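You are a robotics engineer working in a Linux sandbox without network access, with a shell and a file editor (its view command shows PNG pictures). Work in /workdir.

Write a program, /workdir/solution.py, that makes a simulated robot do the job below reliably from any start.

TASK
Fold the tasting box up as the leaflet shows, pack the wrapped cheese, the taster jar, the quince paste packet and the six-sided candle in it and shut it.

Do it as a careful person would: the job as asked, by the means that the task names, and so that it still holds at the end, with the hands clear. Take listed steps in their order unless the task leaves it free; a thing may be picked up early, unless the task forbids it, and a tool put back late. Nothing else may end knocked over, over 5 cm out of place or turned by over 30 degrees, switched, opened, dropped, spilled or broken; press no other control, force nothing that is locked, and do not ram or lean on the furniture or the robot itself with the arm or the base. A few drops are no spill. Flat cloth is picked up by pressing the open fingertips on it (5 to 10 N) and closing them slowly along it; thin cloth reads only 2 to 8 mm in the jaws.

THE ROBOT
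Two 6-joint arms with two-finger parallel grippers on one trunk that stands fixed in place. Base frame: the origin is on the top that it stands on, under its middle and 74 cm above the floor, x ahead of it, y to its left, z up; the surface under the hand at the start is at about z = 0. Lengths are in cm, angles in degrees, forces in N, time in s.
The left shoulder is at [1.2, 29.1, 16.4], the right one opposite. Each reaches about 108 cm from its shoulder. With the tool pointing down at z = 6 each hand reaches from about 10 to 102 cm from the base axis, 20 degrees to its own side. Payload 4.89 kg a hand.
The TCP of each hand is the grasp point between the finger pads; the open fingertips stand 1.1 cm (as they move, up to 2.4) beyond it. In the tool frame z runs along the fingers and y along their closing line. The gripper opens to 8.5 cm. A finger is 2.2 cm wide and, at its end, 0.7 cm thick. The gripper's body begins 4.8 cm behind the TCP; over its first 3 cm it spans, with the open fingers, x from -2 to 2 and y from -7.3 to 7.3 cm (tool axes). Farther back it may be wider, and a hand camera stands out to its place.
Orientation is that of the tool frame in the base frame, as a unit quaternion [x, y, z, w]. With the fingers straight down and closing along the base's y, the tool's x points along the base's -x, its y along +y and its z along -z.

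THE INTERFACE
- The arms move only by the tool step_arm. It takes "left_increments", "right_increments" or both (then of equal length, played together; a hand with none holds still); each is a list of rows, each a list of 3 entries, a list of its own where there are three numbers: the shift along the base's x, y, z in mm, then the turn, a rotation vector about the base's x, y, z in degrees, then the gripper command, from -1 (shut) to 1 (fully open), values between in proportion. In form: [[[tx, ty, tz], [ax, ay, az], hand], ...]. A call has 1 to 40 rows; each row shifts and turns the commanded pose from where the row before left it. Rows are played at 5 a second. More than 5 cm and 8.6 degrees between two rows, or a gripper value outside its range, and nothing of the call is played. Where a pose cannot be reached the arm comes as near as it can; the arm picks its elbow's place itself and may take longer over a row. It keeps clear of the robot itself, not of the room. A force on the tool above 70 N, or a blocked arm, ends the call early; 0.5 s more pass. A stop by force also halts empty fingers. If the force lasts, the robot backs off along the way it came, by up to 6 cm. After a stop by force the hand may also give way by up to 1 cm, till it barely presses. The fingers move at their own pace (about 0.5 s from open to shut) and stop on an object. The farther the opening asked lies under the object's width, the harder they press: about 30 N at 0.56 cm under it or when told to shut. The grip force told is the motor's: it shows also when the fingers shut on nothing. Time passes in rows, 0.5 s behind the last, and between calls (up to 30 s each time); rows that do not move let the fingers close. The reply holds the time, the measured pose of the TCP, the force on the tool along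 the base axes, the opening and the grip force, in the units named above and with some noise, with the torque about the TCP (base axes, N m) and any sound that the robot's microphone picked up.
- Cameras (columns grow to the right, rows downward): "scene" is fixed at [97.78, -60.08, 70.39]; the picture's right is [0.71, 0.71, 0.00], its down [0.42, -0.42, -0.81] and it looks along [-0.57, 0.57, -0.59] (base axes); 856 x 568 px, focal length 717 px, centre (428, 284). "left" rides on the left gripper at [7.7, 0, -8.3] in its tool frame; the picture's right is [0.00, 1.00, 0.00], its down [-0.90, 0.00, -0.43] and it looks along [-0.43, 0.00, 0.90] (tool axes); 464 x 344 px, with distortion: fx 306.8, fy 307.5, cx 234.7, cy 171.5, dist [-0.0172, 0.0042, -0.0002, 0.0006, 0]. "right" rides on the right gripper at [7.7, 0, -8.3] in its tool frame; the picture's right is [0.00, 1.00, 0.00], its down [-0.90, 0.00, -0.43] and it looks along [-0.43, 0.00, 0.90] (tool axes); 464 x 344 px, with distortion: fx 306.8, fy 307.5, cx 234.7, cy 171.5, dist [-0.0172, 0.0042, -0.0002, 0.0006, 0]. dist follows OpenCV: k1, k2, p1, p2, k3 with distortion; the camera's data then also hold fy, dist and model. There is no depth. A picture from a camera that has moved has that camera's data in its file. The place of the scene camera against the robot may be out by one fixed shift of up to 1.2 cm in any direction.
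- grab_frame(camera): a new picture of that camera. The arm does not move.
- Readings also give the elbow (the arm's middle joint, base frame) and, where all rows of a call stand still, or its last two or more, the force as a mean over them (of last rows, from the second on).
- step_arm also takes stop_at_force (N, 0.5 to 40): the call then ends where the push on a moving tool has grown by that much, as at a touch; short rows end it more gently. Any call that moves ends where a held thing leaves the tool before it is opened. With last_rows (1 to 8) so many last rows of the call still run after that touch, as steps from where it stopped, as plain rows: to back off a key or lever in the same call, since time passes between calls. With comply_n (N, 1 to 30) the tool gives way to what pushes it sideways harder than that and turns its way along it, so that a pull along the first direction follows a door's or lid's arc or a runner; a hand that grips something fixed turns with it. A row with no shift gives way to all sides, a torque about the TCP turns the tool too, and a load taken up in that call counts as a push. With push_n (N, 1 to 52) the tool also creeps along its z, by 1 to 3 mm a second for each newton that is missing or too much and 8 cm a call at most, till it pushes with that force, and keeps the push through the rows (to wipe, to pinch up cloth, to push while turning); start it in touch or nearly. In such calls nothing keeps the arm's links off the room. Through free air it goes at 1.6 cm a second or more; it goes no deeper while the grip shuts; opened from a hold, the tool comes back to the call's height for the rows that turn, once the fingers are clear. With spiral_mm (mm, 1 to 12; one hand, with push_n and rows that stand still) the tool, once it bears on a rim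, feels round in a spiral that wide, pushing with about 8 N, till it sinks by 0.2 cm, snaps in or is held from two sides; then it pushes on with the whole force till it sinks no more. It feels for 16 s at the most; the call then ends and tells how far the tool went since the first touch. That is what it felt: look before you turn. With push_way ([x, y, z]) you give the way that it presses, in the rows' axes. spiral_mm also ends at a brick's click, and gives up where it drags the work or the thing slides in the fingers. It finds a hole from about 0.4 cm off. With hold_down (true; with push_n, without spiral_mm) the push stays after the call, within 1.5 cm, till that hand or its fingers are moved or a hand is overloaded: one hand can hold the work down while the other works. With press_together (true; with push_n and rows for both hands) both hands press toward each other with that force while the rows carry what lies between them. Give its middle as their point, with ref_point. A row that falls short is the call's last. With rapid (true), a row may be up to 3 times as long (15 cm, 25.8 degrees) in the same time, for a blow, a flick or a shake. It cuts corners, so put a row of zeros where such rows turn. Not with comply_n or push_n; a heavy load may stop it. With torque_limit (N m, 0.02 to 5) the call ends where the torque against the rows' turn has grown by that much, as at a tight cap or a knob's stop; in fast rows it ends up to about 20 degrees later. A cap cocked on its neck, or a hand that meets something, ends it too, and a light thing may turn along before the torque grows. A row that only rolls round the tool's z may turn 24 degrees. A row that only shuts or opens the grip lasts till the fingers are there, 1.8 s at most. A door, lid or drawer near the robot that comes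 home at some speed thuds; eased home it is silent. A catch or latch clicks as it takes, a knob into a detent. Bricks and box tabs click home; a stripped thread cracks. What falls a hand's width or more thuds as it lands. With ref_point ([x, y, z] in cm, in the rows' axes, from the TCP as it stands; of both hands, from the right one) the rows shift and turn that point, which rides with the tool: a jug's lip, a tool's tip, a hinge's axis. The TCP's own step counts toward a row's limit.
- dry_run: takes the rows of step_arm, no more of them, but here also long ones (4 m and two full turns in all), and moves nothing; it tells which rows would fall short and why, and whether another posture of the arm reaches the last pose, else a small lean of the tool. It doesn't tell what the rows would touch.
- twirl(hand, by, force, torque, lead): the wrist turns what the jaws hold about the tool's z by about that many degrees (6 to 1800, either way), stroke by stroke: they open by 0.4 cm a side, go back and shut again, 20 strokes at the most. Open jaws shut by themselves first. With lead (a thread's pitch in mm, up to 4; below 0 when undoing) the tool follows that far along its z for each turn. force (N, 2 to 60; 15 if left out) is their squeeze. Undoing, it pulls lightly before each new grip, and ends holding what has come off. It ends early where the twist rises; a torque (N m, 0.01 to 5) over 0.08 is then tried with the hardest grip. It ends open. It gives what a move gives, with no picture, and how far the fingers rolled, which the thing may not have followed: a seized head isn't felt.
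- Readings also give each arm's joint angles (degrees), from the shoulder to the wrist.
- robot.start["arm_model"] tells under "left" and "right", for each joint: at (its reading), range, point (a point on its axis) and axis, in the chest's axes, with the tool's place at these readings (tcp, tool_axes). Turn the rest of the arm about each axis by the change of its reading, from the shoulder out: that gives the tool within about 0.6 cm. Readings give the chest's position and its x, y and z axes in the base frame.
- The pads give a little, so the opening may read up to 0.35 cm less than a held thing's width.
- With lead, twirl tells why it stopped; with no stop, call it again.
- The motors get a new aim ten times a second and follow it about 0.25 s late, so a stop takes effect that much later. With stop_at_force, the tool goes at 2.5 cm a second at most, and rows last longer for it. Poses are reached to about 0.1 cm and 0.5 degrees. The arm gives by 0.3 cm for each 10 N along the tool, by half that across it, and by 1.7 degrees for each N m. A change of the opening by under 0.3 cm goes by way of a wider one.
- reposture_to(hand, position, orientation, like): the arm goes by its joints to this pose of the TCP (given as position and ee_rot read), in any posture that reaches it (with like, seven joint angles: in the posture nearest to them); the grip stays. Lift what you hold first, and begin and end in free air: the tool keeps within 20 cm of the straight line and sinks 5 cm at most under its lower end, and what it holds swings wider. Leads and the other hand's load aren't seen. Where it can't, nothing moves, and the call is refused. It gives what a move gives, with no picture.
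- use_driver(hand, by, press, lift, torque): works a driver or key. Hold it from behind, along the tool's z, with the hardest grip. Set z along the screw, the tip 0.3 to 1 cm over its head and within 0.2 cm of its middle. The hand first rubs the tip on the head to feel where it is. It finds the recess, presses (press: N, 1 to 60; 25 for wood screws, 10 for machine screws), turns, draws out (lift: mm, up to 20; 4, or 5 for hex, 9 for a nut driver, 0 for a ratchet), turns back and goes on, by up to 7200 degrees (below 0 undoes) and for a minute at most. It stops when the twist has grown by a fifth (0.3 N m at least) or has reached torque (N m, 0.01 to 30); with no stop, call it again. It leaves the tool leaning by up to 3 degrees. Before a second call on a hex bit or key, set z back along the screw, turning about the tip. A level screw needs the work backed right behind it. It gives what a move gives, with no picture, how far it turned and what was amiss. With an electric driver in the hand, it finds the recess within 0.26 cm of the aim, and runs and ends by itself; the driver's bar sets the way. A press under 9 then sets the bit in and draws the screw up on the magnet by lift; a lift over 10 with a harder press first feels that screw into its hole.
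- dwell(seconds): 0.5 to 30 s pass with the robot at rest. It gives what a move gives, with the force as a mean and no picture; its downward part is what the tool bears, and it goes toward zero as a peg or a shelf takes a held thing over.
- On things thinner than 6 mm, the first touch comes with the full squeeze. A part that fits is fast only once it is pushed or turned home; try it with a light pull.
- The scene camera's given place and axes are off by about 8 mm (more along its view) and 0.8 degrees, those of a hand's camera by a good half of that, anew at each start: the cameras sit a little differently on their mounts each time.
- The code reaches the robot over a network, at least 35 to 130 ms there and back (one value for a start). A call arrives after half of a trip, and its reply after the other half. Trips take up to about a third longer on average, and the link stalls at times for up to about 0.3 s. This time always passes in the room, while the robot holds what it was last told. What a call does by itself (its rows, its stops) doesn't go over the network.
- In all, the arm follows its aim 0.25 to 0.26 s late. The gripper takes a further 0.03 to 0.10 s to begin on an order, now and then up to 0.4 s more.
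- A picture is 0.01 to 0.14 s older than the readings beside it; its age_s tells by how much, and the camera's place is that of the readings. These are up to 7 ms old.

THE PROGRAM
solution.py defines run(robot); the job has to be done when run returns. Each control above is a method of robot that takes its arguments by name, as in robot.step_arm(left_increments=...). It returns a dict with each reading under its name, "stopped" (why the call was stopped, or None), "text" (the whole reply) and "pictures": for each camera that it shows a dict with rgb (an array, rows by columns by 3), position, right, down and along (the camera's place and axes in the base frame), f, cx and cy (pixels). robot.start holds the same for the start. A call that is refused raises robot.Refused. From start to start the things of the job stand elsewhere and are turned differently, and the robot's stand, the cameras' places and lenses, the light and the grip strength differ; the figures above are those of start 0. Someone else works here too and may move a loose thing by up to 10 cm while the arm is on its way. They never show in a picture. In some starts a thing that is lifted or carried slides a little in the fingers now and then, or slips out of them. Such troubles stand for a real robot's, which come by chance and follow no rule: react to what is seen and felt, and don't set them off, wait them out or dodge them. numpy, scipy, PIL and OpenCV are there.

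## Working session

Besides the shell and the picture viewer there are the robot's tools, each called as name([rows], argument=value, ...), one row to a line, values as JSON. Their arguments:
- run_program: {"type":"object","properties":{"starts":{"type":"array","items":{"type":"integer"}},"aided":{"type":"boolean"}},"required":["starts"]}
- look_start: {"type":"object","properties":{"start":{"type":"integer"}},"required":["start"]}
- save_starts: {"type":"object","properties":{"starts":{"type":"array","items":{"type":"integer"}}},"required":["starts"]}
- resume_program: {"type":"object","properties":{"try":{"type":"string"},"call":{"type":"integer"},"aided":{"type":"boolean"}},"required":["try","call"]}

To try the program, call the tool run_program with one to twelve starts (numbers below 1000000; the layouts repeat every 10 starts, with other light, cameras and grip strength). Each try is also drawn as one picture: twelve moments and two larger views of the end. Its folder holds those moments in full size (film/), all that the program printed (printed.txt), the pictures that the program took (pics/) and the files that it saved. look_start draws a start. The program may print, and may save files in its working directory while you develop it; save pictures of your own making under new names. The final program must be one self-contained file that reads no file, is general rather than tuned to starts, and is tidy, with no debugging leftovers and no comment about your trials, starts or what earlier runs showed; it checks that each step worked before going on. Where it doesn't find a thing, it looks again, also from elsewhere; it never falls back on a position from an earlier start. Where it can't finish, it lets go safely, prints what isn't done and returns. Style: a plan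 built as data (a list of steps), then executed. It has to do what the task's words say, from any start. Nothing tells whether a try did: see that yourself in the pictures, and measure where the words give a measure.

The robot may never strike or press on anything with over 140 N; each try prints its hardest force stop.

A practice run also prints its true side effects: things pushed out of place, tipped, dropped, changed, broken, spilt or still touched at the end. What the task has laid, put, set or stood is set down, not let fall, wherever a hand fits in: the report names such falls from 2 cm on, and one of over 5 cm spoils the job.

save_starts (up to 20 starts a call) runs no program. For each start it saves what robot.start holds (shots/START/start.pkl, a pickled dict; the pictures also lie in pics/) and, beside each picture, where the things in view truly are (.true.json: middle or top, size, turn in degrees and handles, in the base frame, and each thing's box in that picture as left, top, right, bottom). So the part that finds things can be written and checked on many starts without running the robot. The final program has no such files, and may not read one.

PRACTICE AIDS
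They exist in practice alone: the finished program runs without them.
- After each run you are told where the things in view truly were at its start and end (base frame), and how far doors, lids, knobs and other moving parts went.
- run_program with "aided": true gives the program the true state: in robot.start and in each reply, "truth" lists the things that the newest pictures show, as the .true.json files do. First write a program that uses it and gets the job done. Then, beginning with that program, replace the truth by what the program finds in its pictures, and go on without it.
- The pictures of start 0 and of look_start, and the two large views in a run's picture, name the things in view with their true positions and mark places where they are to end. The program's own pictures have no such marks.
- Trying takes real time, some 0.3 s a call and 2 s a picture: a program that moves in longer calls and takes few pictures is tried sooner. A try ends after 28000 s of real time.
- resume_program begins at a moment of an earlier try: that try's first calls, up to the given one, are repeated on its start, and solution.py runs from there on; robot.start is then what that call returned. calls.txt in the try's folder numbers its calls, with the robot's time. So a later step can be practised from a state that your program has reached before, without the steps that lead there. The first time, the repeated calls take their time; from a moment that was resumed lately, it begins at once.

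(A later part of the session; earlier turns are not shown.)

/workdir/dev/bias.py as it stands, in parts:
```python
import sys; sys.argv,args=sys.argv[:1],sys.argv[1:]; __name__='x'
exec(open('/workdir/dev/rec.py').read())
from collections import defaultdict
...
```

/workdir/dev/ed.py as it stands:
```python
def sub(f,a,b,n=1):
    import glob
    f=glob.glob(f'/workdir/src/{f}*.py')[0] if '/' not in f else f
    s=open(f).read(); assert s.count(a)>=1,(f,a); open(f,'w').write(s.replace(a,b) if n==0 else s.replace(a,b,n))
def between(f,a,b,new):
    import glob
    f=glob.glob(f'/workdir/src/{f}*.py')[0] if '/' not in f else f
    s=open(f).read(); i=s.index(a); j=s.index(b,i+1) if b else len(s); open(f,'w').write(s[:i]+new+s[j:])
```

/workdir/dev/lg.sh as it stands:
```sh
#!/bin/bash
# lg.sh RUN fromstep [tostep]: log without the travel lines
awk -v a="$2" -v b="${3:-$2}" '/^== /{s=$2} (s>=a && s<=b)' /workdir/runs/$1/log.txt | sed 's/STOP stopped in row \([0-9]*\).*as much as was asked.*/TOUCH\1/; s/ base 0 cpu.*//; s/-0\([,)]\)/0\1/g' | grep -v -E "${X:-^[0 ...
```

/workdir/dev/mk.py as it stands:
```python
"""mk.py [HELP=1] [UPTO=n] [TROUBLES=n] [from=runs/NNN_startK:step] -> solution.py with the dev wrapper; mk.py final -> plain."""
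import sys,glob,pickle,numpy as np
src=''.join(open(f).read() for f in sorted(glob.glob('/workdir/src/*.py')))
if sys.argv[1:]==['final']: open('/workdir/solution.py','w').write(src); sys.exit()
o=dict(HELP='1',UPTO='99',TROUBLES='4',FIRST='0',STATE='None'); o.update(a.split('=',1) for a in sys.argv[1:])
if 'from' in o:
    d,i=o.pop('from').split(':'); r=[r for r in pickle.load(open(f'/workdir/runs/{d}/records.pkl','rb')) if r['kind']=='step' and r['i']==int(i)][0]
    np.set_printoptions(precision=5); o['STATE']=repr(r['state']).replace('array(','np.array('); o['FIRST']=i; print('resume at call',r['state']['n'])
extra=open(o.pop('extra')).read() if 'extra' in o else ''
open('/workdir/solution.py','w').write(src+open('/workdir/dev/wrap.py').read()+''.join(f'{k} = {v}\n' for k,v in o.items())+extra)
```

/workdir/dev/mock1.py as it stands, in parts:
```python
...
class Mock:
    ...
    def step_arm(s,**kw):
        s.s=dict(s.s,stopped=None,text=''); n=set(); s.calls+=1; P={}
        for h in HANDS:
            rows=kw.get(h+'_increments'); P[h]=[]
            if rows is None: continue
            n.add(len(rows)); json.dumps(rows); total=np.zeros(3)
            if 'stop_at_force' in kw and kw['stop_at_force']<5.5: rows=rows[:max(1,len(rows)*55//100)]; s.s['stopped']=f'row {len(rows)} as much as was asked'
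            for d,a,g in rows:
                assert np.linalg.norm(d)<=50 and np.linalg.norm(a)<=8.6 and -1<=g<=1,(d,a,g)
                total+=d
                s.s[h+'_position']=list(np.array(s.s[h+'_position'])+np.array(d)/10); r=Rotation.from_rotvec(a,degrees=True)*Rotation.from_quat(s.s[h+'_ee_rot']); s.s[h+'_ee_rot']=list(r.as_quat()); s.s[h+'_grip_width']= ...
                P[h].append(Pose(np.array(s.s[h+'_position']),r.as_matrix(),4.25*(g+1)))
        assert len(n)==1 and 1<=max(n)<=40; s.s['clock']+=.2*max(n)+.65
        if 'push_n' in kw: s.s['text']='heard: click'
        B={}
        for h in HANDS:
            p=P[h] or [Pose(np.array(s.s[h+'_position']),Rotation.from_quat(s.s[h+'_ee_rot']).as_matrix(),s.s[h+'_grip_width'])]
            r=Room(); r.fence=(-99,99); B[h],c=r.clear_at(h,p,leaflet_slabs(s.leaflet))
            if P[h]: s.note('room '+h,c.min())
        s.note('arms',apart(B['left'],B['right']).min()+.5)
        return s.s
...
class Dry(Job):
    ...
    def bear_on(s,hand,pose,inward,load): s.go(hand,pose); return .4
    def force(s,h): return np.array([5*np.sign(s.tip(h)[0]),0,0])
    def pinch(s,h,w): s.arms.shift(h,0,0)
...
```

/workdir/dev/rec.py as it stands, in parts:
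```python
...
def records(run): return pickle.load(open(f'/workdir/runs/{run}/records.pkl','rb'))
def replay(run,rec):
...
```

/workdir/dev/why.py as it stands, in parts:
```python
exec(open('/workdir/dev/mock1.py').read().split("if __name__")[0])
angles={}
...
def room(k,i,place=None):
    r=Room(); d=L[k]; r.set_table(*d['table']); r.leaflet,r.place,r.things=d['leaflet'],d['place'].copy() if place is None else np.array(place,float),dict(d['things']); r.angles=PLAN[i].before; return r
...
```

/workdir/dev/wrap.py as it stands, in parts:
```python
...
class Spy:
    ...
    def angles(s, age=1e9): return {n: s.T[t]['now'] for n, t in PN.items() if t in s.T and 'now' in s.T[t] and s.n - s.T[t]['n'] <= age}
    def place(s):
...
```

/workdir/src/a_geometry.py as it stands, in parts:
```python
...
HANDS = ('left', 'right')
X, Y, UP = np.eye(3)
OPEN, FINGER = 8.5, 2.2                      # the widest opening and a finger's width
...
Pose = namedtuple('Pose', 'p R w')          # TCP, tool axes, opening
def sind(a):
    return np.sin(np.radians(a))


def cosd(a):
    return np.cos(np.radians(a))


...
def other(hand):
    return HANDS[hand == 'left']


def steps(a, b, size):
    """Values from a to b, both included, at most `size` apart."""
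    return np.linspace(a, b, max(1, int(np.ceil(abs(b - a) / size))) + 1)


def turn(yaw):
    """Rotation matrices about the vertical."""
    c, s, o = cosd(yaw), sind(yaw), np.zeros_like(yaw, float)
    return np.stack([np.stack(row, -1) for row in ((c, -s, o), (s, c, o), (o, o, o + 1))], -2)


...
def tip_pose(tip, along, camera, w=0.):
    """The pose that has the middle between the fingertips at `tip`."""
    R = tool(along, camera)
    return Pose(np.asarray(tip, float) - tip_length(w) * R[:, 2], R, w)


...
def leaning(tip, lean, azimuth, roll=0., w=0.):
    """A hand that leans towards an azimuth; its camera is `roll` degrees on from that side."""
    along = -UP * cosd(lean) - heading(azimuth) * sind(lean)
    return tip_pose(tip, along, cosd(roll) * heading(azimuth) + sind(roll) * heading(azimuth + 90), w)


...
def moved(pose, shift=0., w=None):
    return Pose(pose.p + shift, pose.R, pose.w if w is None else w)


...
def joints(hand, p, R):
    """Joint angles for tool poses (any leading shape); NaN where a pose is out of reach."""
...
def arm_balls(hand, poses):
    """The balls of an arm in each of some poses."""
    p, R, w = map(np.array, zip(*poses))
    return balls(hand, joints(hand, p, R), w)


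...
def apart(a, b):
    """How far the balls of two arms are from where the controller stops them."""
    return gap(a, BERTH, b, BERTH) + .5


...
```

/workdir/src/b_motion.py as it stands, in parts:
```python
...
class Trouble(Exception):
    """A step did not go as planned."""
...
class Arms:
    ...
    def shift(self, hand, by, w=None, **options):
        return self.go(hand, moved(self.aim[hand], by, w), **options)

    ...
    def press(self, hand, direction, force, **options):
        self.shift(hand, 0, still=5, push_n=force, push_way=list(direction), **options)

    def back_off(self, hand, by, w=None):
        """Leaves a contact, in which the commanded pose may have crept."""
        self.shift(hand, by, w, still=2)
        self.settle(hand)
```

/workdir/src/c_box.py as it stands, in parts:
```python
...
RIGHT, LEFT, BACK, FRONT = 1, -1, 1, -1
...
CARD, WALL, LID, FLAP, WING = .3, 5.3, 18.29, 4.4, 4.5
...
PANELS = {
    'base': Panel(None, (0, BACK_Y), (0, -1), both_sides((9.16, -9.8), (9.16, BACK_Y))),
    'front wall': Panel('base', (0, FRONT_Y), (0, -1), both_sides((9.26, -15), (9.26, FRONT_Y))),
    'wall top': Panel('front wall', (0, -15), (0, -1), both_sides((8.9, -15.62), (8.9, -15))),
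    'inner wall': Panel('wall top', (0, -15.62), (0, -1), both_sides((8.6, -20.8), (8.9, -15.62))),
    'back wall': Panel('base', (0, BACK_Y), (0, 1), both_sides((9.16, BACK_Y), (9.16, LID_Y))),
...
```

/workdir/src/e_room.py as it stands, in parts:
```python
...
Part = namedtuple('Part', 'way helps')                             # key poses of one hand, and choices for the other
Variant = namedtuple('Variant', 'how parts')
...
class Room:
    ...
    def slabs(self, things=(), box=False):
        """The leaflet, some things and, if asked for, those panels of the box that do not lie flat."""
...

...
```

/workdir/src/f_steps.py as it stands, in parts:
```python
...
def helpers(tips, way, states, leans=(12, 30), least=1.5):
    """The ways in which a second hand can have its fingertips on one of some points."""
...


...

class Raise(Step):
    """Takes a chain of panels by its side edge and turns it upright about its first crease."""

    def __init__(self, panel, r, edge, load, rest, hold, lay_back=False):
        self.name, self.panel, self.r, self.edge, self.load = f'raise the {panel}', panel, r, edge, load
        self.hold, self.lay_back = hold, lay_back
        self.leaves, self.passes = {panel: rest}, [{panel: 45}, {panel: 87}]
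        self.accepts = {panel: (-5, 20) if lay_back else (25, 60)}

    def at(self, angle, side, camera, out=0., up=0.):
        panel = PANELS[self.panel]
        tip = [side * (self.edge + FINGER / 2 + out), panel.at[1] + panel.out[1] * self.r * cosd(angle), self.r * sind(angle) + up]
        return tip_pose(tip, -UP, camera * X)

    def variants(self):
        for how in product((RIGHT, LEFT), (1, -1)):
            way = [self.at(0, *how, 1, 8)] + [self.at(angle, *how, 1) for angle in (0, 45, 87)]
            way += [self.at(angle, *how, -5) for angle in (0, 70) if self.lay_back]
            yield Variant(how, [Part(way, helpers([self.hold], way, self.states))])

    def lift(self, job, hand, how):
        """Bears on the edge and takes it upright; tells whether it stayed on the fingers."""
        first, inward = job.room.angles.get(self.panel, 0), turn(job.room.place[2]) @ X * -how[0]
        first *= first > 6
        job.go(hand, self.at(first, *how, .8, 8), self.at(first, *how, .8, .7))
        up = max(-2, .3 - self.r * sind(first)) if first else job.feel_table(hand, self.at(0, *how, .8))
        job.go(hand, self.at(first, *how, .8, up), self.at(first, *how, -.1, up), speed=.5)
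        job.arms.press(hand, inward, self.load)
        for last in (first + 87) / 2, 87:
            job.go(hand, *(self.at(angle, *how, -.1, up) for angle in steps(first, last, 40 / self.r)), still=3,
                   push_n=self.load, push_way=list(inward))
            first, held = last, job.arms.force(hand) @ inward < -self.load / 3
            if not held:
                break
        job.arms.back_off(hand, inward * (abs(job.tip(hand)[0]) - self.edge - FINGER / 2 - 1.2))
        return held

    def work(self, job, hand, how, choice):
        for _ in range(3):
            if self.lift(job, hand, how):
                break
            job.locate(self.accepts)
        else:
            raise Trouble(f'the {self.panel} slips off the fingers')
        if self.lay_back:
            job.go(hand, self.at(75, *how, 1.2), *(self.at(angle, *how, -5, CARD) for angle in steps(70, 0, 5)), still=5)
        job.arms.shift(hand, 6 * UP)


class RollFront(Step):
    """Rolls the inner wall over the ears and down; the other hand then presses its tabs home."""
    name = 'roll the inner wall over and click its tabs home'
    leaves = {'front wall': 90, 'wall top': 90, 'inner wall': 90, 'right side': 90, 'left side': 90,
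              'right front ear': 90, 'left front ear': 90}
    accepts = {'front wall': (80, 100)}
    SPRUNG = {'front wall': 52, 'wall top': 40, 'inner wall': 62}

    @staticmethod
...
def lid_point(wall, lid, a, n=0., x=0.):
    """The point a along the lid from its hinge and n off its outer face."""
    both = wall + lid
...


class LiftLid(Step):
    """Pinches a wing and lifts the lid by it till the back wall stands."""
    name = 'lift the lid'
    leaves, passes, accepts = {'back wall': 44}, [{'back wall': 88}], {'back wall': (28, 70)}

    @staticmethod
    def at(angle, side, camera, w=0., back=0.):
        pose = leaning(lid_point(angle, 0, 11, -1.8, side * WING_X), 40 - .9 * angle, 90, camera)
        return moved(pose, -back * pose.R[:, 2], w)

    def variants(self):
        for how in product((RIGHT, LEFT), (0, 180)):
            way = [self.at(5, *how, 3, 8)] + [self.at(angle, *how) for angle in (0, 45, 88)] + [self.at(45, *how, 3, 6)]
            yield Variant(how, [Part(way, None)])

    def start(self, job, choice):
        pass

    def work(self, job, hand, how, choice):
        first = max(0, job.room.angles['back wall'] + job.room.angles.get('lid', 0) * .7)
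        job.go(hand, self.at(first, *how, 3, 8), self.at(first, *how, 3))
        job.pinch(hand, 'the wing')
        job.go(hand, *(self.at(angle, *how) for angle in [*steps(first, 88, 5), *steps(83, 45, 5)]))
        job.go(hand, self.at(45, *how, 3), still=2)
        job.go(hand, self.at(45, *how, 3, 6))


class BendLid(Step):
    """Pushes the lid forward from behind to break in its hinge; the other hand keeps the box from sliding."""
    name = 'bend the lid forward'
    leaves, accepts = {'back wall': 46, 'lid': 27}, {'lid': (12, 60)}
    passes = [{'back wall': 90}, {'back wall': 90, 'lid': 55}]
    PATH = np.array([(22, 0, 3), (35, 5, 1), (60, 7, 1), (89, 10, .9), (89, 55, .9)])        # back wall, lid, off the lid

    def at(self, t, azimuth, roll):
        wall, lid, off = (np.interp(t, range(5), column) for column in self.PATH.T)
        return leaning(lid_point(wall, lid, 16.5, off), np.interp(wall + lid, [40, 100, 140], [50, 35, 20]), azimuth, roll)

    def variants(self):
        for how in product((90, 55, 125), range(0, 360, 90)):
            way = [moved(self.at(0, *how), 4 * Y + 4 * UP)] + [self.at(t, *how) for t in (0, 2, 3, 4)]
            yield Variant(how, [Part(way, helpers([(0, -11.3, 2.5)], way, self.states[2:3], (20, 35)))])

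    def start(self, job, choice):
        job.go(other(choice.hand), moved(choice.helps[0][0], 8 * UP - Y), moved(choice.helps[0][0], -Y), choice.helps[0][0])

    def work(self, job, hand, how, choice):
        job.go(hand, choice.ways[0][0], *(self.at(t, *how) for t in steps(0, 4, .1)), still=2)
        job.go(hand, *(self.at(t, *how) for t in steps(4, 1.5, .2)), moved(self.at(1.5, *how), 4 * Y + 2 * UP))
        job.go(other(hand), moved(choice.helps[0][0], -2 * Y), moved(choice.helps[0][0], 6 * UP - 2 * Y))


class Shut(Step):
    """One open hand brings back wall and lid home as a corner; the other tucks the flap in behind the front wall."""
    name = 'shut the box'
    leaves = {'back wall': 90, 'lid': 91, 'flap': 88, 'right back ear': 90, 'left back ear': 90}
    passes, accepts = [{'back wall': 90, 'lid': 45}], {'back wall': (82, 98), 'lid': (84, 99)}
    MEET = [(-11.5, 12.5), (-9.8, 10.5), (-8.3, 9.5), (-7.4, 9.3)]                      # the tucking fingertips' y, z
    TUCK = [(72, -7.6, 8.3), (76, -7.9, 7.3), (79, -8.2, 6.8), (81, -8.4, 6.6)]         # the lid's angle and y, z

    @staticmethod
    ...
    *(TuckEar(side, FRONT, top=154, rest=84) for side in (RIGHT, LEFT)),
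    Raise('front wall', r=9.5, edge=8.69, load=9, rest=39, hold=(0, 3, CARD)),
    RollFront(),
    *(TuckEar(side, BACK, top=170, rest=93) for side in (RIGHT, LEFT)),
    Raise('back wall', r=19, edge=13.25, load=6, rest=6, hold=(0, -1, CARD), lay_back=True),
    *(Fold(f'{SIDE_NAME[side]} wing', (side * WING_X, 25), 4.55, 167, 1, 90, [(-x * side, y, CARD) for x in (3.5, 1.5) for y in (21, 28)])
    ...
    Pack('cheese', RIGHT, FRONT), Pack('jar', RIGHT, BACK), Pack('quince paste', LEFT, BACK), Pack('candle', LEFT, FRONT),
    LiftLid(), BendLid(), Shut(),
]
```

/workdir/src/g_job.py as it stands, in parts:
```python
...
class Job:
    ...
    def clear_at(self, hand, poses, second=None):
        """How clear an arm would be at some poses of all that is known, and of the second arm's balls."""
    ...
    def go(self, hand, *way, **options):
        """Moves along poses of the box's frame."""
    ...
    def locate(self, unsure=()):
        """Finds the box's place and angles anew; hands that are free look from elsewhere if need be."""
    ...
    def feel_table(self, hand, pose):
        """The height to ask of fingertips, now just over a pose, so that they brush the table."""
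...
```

```bash
cd /workdir && cat > /tmp/p.py <<'EOF'
exec(open('dev/ed.py').read())
between('f_','class Raise(Step):','class RollFront(Step):','''class Raise(Step):
    """Takes a chain of panels by its side edge, turns it upright about its first crease and lets it down again."""

    def __init__(self, panel, r, edge, load, top, upright, rest, hold):
        self.name, self.panel, self.r, self.edge, self.load = f'fold up the {panel}', panel, r, edge, load
        self.top, self.hold = top, hold
        self.leaves, self.passes, self.accepts = {panel: rest}, [{panel: 45}, upright], {panel: (rest - 14, rest + 20)}

    def at(self, angle, side, camera, out=0., up=0.):
        panel = PANELS[self.panel]
        tip = [side * (self.edge + FINGER / 2 + out), panel.at[1] + panel.out[1] * self.r * cosd(angle), self.r * sind(angle) + up]
        return tip_pose(tip, -UP, camera * X)

    def variants(self):
        for how in product((RIGHT, LEFT), (1, -1)):
            way = [self.at(0, *how, 1, 8)] + [self.at(angle, *how, 1) for angle in (0, 45, self.top)]
            yield Variant(how, [Part(way, helpers([self.hold], way, self.states))])

    def lift(self, job, hand, how):
        """Tells whether the edge stayed on the fingers till it was upright."""
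        first, inward = job.room.angles.get(self.panel, 0), turn(job.room.place[2]) @ X * -how[0]
        first *= first > 6
        job.go(hand, self.at(first, *how, .8, 8), self.at(first, *how, .8, .7))
        up = max(-2, .3 - self.r * sind(first)) if first else job.feel_table(hand, self.at(0, *how, .8))
        job.go(hand, self.at(first, *how, .8, up), self.at(first, *how, -.1, up), speed=.5)
        job.arms.press(hand, inward, self.load)

        def carry(a, b):
            job.go(hand, *(self.at(angle, *how, -.1, up) for angle in steps(a, b, 40 / self.r)), still=3,
                   push_n=self.load, push_way=list(inward))
            return job.arms.force(hand) @ inward < -self.load / 3

        held = carry(first, 55) and carry(55, self.top)
        if held:
            carry(self.top, self.leaves[self.panel] - up / sind(self.r))
        job.arms.back_off(hand, inward * (abs(job.tip(hand)[0]) - self.edge - FINGER / 2 - 1.2))
        job.arms.shift(hand, 6 * UP)
        return held

    def work(self, job, hand, how, choice):
        for _ in range(3):
            if self.lift(job, hand, how):
                return
            job.locate(self.accepts)
        raise Trouble(f'the {self.panel} slips off the fingers')


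''')
sub('f_',"- up / sind(self.r))","- np.degrees(up / self.r))")
sub('f_',"load=9, rest=39,","load=9, top=87, upright={'front wall': 87}, rest=40,")
sub('f_',"load=6, rest=6, hold=(0, -1, CARD), lay_back=True","load=6, top=97, upright={'back wall': 88, 'lid': 13}, rest=4, hold=(0, -1, CARD)")
between('f_','class LiftLid(Step):','class Shut(Step):','''class BendLid(Step):
    """Lifts the lid from under its flap and bends it far forward; the other hand keeps the box from sliding."""
    name = 'fold the lid forward'
    leaves, accepts = {'back wall': 50, 'lid': 30}, {'back wall': (36, 75), 'lid': (15, 60)}
    passes = [{'back wall': 45}, {'back wall': 90}, {'back wall': 90, 'lid': 62}]
    PATH = np.array([(0, 0, 23, -1.1), (0, 0, 19.6, -1.1), (12, 0, 18.8, .3), (25, 3, 17.3, .9),       # back wall, lid,
                     (45, 7, 16.5, 1), (67, 8, 16.5, 1), (89, 10, 16.5, .9), (89, 36, 16.5, .9), (89, 62, 16.5, .9)])      # along, off

    def at(self, t, azimuth, roll):
        wall, lid, along, off = (np.interp(t, range(len(column)), column) for column in self.PATH.T)
        return leaning(lid_point(wall, lid, along, off), np.interp(wall + lid, [40, 100, 140], [50, 35, 20]), azimuth, roll)

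    def variants(self):
        for how in product((90, 55, 125), (180, 130, 230)):
            way = [moved(self.at(0, *how), 7 * UP)] + [self.at(t, *how) for t in (0, 4, 6, 8)]
            yield Variant(how, [Part(way, helpers([(0, -11.3, 2.5)], way, self.states[3:4], (20, 35)))])

    def start(self, job, choice):
        job.go(other(choice.hand), moved(choice.helps[0][0], 8 * UP - Y), moved(choice.helps[0][0], -Y), choice.helps[0][0])

    def work(self, job, hand, how, choice):
        job.go(hand, choice.ways[0][0], *(self.at(t, *how) for t in steps(0, 8, .2)), still=8)
        job.go(hand, *(self.at(t, *how) for t in steps(8, 4, .25)), moved(self.at(4, *how), 4 * Y + 2 * UP))
        job.go(other(hand), moved(choice.helps[0][0], -2 * Y), moved(choice.helps[0][0], 6 * UP - 2 * Y))


''')
sub('f_',"    LiftLid(), BendLid(), Shut(),","    BendLid(), Shut(),")
sub('dev/mock1.py',"    def force(s,h):","    def feel_table(s,h,p): s.go(h,p); return 0.\n    def force(s,h):")
sub('dev/mock1.py',"        if 'push_n' in kw: s.s['text']='heard: click'","        if 'push_n' in kw:\n            s.s['text']='heard: click'\n            for h in HANDS: s.s[h+'_ft_force']=list(-np.array(kw['push_way'])*kw['push_n'])")
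EOF
python3 /tmp/p.py; python3 dev/mk.py from=047_start5:16; timeout 500 python3 dev/mock1.py 5 | tail -12
```

```text
resume at call 448
  fold up the left wing      left 4.0 t=579 cpu 0 
  fold up the flap           right 2.1 t=619 cpu 0 
  pack the cheese            right 4.0 t=651 cpu 0 
  pack the jar               left 4.0 t=675 cpu 0 
  pack the quince paste      left 4.0 t=698 cpu 0 
     park candle [ 61.3  30.1 149. ] -> [ 44.  32. 180.]
  pack the candle            left 4.0 t=749 cpu 0 
     stroke [ 50.5 -14.1 -11.6] -> [ 44.5 -29.1  10.9] goal [ 44.5 -29.1  10.9]
  fold the lid forward       left 2.2 t=815 cpu 10 
     stroke [ 44.5 -29.1  10.9] -> [ 46.5 -26.1  -4.1] goal [ 46.5 -26.1  -4.1]
  shut the box               left 1.2 t=882 cpu 12 
left 0 calls 331
```

resume_program(try="047_start5", call=448, aided=true)

```text
start 5: the program ran to its end; ended at 836 s after 8 calls; force stops 1, the hardest at 70 N; side effects: tb candle on the floor; picture: runs/048_start5/film.png
truly, at the start (base frame, cm): tasting box middle [48.5, -5.1, 0.2], turned 3.0 degrees; wrapped cheese middle [56.2, -30.7, 1.4], turned 122.0 degrees; tasting box inside top [48.5, -4.9, 0.3], turned 3.0 degrees; taster jar middle [33.1, -33.2, 1.6], turned -99.0 degrees; quince paste packet middle [25.3, -18.0, 1.2], turned -149.0 degrees; six-sided candle middle [61.3, 30.1, 1.3], turned 149.0 degrees; tasting box right front ear middle [61.0, -16.6, 0.2], turned to -0.0 degrees (shut 90.0, open 0.0); tasting box inner wall middle [49.6, -23.3, 0.2], turned to -0.0 degrees (shut 90.0, open 0.0); tasting box wall top middle [49.4, -20.4, 0.2], turned to -0.0 degrees (shut 90.0, open 0.0); tasting box front wall middle [49.2, -17.4, 0.2], turned to -0.0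 degrees (shut 90.0, open 0.0); tasting box right lid wing middle [57.8, 20.0, 0.2], turned to 0.0 degrees (shut 90.0, open 0.0); tasting box lid middle [47.1, 19.0, 0.2], turned to 0.0 degrees (shut 90.0, open 0.0); tasting box right back ear middle [59.6, 7.8, 0.2], turned to 0.0 degrees (shut 90.0, open 0.0); tasting box back wall middle [47.8, 7.2, 0.2], turned to -0.0 degrees (shut 90.0, open 0.0); tasting box right side middle [60.3, -4.4, 0.2], turned to 0.0 degrees (shut 90.0, open 0.0); tasting box lid flap middle [46.4, 30.3, 0.2], turned to 0.0 degrees (shut 90.0, open 0.0)
truly, at the end (base frame, cm): tasting box middle [39.9, -8.9, 0.2], turned -34.0 degrees; wrapped cheese middle [56.2, -30.7, 1.4], turned 122.0 degrees; tasting box inside top [40.0, -8.8, 0.3], turned -34.0 degrees; taster jar middle [33.1, -33.2, 1.6], turned -99.0 degrees; quince paste packet middle [25.3, -18.0, 1.2], turned -149.0 degrees; tasting box right front ear middle [39.7, -20.1, 2.8], turned to 89.6 degrees (shut 90.0, open 0.0); tasting box right side middle [47.4, -14.0, 2.8], turned to 90.9 degrees (shut 90.0, open 0.0); tasting box wall top middle [34.6, -16.6, 5.4], turned to 91.7 degrees (shut 90.0, open 0.0); tasting box inner wall middle [34.8, -16.3, 2.8], turned to 87.6 degrees (shut 90.0, open 0.0); tasting box front wall middle [34.4, -16.9, 2.8], turned to 89.5 degrees (shut 90.0, open 0.0); tasting box right back ear middle [50.1, -4.8, 2.8], turned to 93.8 degrees (shut 90.0, open 0.0); tasting box left side middle [32.4, -3.8, 2.8], turned to 91.3 degrees (shut 90.0, open 0.0); tasting box back wall middle [46.8, 1.3, 0.3], turned to 2.4 degrees (shut 90.0, open 0.0); tasting box left back ear middle [40.0, 2.2, 2.7], turned to 91.1 degrees (shut 90.0, open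 0.0); leaflet middle [18.3, 14.0, 13.3], turned 87.0 degrees; tasting box right lid wing middle [60.7, 6.5, 2.6], turned to 93.0 degrees (shut 90.0, open 0.0)
truly, parts that move: tasting box right front ear turns from 90 (shut) to 0 (open) degrees: -0 at the start, -0 to 89.6 on the way, 89.6 at the end; tasting box inner wall turns from 90 (shut) to 0 (open) degrees: -0 at the start, -0 to 87.6 on the way, 87.6 at the end; tasting box wall top turns from 90 (shut) to 0 (open) degrees: -0 at the start, -0 to 92.1 on the way, 91.7 at the end; tasting box front wall turns from 90 (shut) to 0 (open) degrees: -0 at the start, -0 to 89.5 on the way, 89.5 at the end; tasting box right lid wing turns from 90 (shut) to 0 (open) degrees: 0 at the start, -0.8 to 168 on the way, 93 at the end; tasting box lid turns from 90 (shut) to 0 (open) degrees: 0 at the start, -4 to 0.2 on the way, -1.9 at the end; tasting box right back ear turns from 90 (shut) to 0 (open) degrees: 0 at the start, -41.9 to 172 on the way, 93.8 at the end; tasting box back wall turns from 90 (shut) to 0 (open) degrees: -0 at the start, -0 to 77.5 on the way, 2.4 at the end
fold the lid forward: the right arm cannot make way
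fold the lid forward: the right arm cannot make way
left 2 clock 835.4
```

```bash
cd /workdir && X='^[0-9]+ [0-9]+s (travel).*\| *$' bash dev/lg.sh 048_start5 16 17 | sed 's/cheese=.*//; s/ base . cpu.*//' | cut -c1-170
```

```text
== 16 fold the lid forward at call 448
   RETREAT <run_path>.Trouble: the right arm cannot make way
449 805s travel<let_go L5 tip(-26.16,19.39,33.17) w0.00 F(-1,1,0) | fw=90 wt=92 iw=88 bw=2 rs=91 rbe=94 rfe=90 ls=91 lbe=91 at=(39.9,-8.9,-34.3) 
   SEE#1 True err (0.06,-0.04,-0.31) lw:90/0
   RETREAT <run_path>.Trouble: the right arm cannot make way
453 835s travel<let_go L5 tip(-26.15,19.44,43.10) w0.00 F(0,0,0) | rw=93  
   SEE#2 True err (0.03,-0.04,-0.31) lw:88/0
LEFT 2
```

```bash
cd /workdir && cat > /tmp/q.py <<'EOF'
import sys; __name__='x'
exec(open('/workdir/dev/rec.py').read())
rec=records('048_start5')[1]; j,V=replay('048_start5',rec)
P={h:Pose(*v) for h,v in rec['views'][0][2].items()}
for h in HANDS:
    print(h,P[h].p,joints(h,*P[h][:2]),j.room.clear_at(h,[P[h]],j.room.slabs(box=True))[1])
print(apart(arm_balls('left',[P['left']])[0],arm_balls('right',[P['right']])[0]))
EOF
python3 /tmp/q.py; cat dev/brief.py dev/why.py
```

```text
left [29.17 21.88 35.55] [ 15.28 -29.63 110.21  80.57  90.23 -12.02] [8.09]
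right [ 49.44 -25.79  23.08] [   3.05   -3.7   110.46  105.46   88.88 -175.58] [-0.19]
38.968871114490256
import sys,re
out=[]
for l in sys.stdin:
    m=re.match(r'  (\S.{25}) (left|right) ([\d.]+) t=(\d+) cpu (\d+) ?(.*)',l)
    if m: out.append(f"{m[2][0].upper()}{m[3]}"+(f"(cpu{m[5]})" if int(m[5])>3 else '')+m[6]); t=m[4]
    elif l.startswith('prepare'): pass
    elif l.startswith('left'): print(' '.join(out),'|',l.strip(),'t',t,flush=True); out=[]
    else: out.append('<'+re.sub(r'\s+',' ',re.sub(r'goal.*','',l.strip()))[:110]+'>')
print(' '.join(out))
exec(open('/workdir/dev/mock1.py').read().split("if __name__")[0])
angles={}
for step in PLAN: step.prepare(angles); angles=step.after
def room(k,i,place=None):
    r=Room(); d=L[k]; r.set_table(*d['table']); r.leaflet,r.place,r.things=d['leaflet'],d['place'].copy() if place is None else np.array(place,float),dict(d['things']); r.angles=PLAN[i].before; return r
def parts(hand,poses,slabs):
    p,R,w=map(np.array,zip(*poses)); q=joints(hand,p,R); B=balls(hand,q,w)
    d=dict(joint=np.minimum(q - JOINT_RANGE[:, 0], JOINT_RANGE[:, 1] - q)/3,table=(B[..., 2] - RADII)[..., 2:-8],mast=gap(B, RADII, MAST[:, :3], MAST[:, 3])[:,None],self=gap(B[..., OUTER, :], RADII[OUTER], B[..., ROOT, :], RADII[ROOT])[:,None],slab=(slab_gap(B, slabs) - RADII)[...,2:])
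    if np.isnan(q).any(): return 'unreach'
    n=min(d,key=lambda n:d[n].min()); return f'{n}{tuple(map(int,np.unravel_index(d[n].argmin(),d[n].shape)))}={d[n].min():.1f}'
def why(r,i,things=()):
    st=PLAN[i]; here=r.place[None]; sl=r.slabs(things); print(st.name,'rests',r.inside(put(r.place,st.rests)).min().round(1),'sweep',st.sweep.gaps(here,r.fixed_circles()).min().round(1))
    for v in st.options:
        print(' ',v.how,end=': ')
        for h in HANDS:
            for p in v.parts: print(h[0],parts(h,[placed(r.place,x) for x in p.way],sl),'help',r.best_help(h,here,p,sl,st.tall,0,4)[0].round(1),end='; ')
        print()
```

```bash
cd /workdir; ls; wc -l src/*.py dev/*.py
```

```text
dev
pics
runs
shots
solution.py
src
start0
v
   203 src/a_geometry.py
    93 src/b_motion.py
   112 src/c_box.py
   328 src/d_sight.py
   264 src/e_room.py
   381 src/f_steps.py
   440 src/g_job.py
    17 dev/bias.py
     9 dev/brief.py
    12 dev/d1.py
    21 dev/e1.py
    27 dev/e10.py
    29 dev/e11.py
     7 dev/e12.py
    14 dev/e13.py
    16 dev/e14.py
    28 dev/e15.py
    18 dev/e16.py
    26 dev/e17.py
     6 dev/e18.py
     2 dev/e19.py
    23 dev/e2.py
    13 dev/e20.py
    14 dev/e21.py
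    11 dev/e22.py
    10 dev/e23.py
    16 dev/e24.py
    11 dev/e25.py
    16 dev/e26.py
    16 dev/e27.py
    16 dev/e28.py
    42 dev/e3.py
    28 dev/e4.py
    26 dev/e5.py
    42 dev/e6.py
    31 dev/e7.py
    21 dev/e8.py
    32 dev/e9.py
     8 dev/ed.py
    13 dev/err.py
    26 dev/feas.py
    70 dev/feas2.py
    77 dev/feas3.py
    52 dev/geo.py
    17 dev/hv.py
    32 dev/k1.py
    22 dev/k2.py
    36 dev/k3.py
    15 dev/kin.py
    29 dev/lay.py
    10 dev/mk.py
    26 dev/mock0.py
    79 dev/mock1.py
    11 dev/mont.py
    29 dev/mos.py
    87 dev/ops.py
    18 dev/ov.py
    41 dev/rec.py
     9 dev/rect.py
    32 dev/s1.py
     9 dev/t1.py
    21 dev/t2.py
    14 dev/t3.py
    16 dev/t4.py
    14 dev/t5.py
    16 dev/t6.py
    11 dev/t7.py
    21 dev/top.py
    27 dev/vt.py
    17 dev/why.py
   103 dev/wrap.py
   131 dev/xlib.py
  3560 total
```

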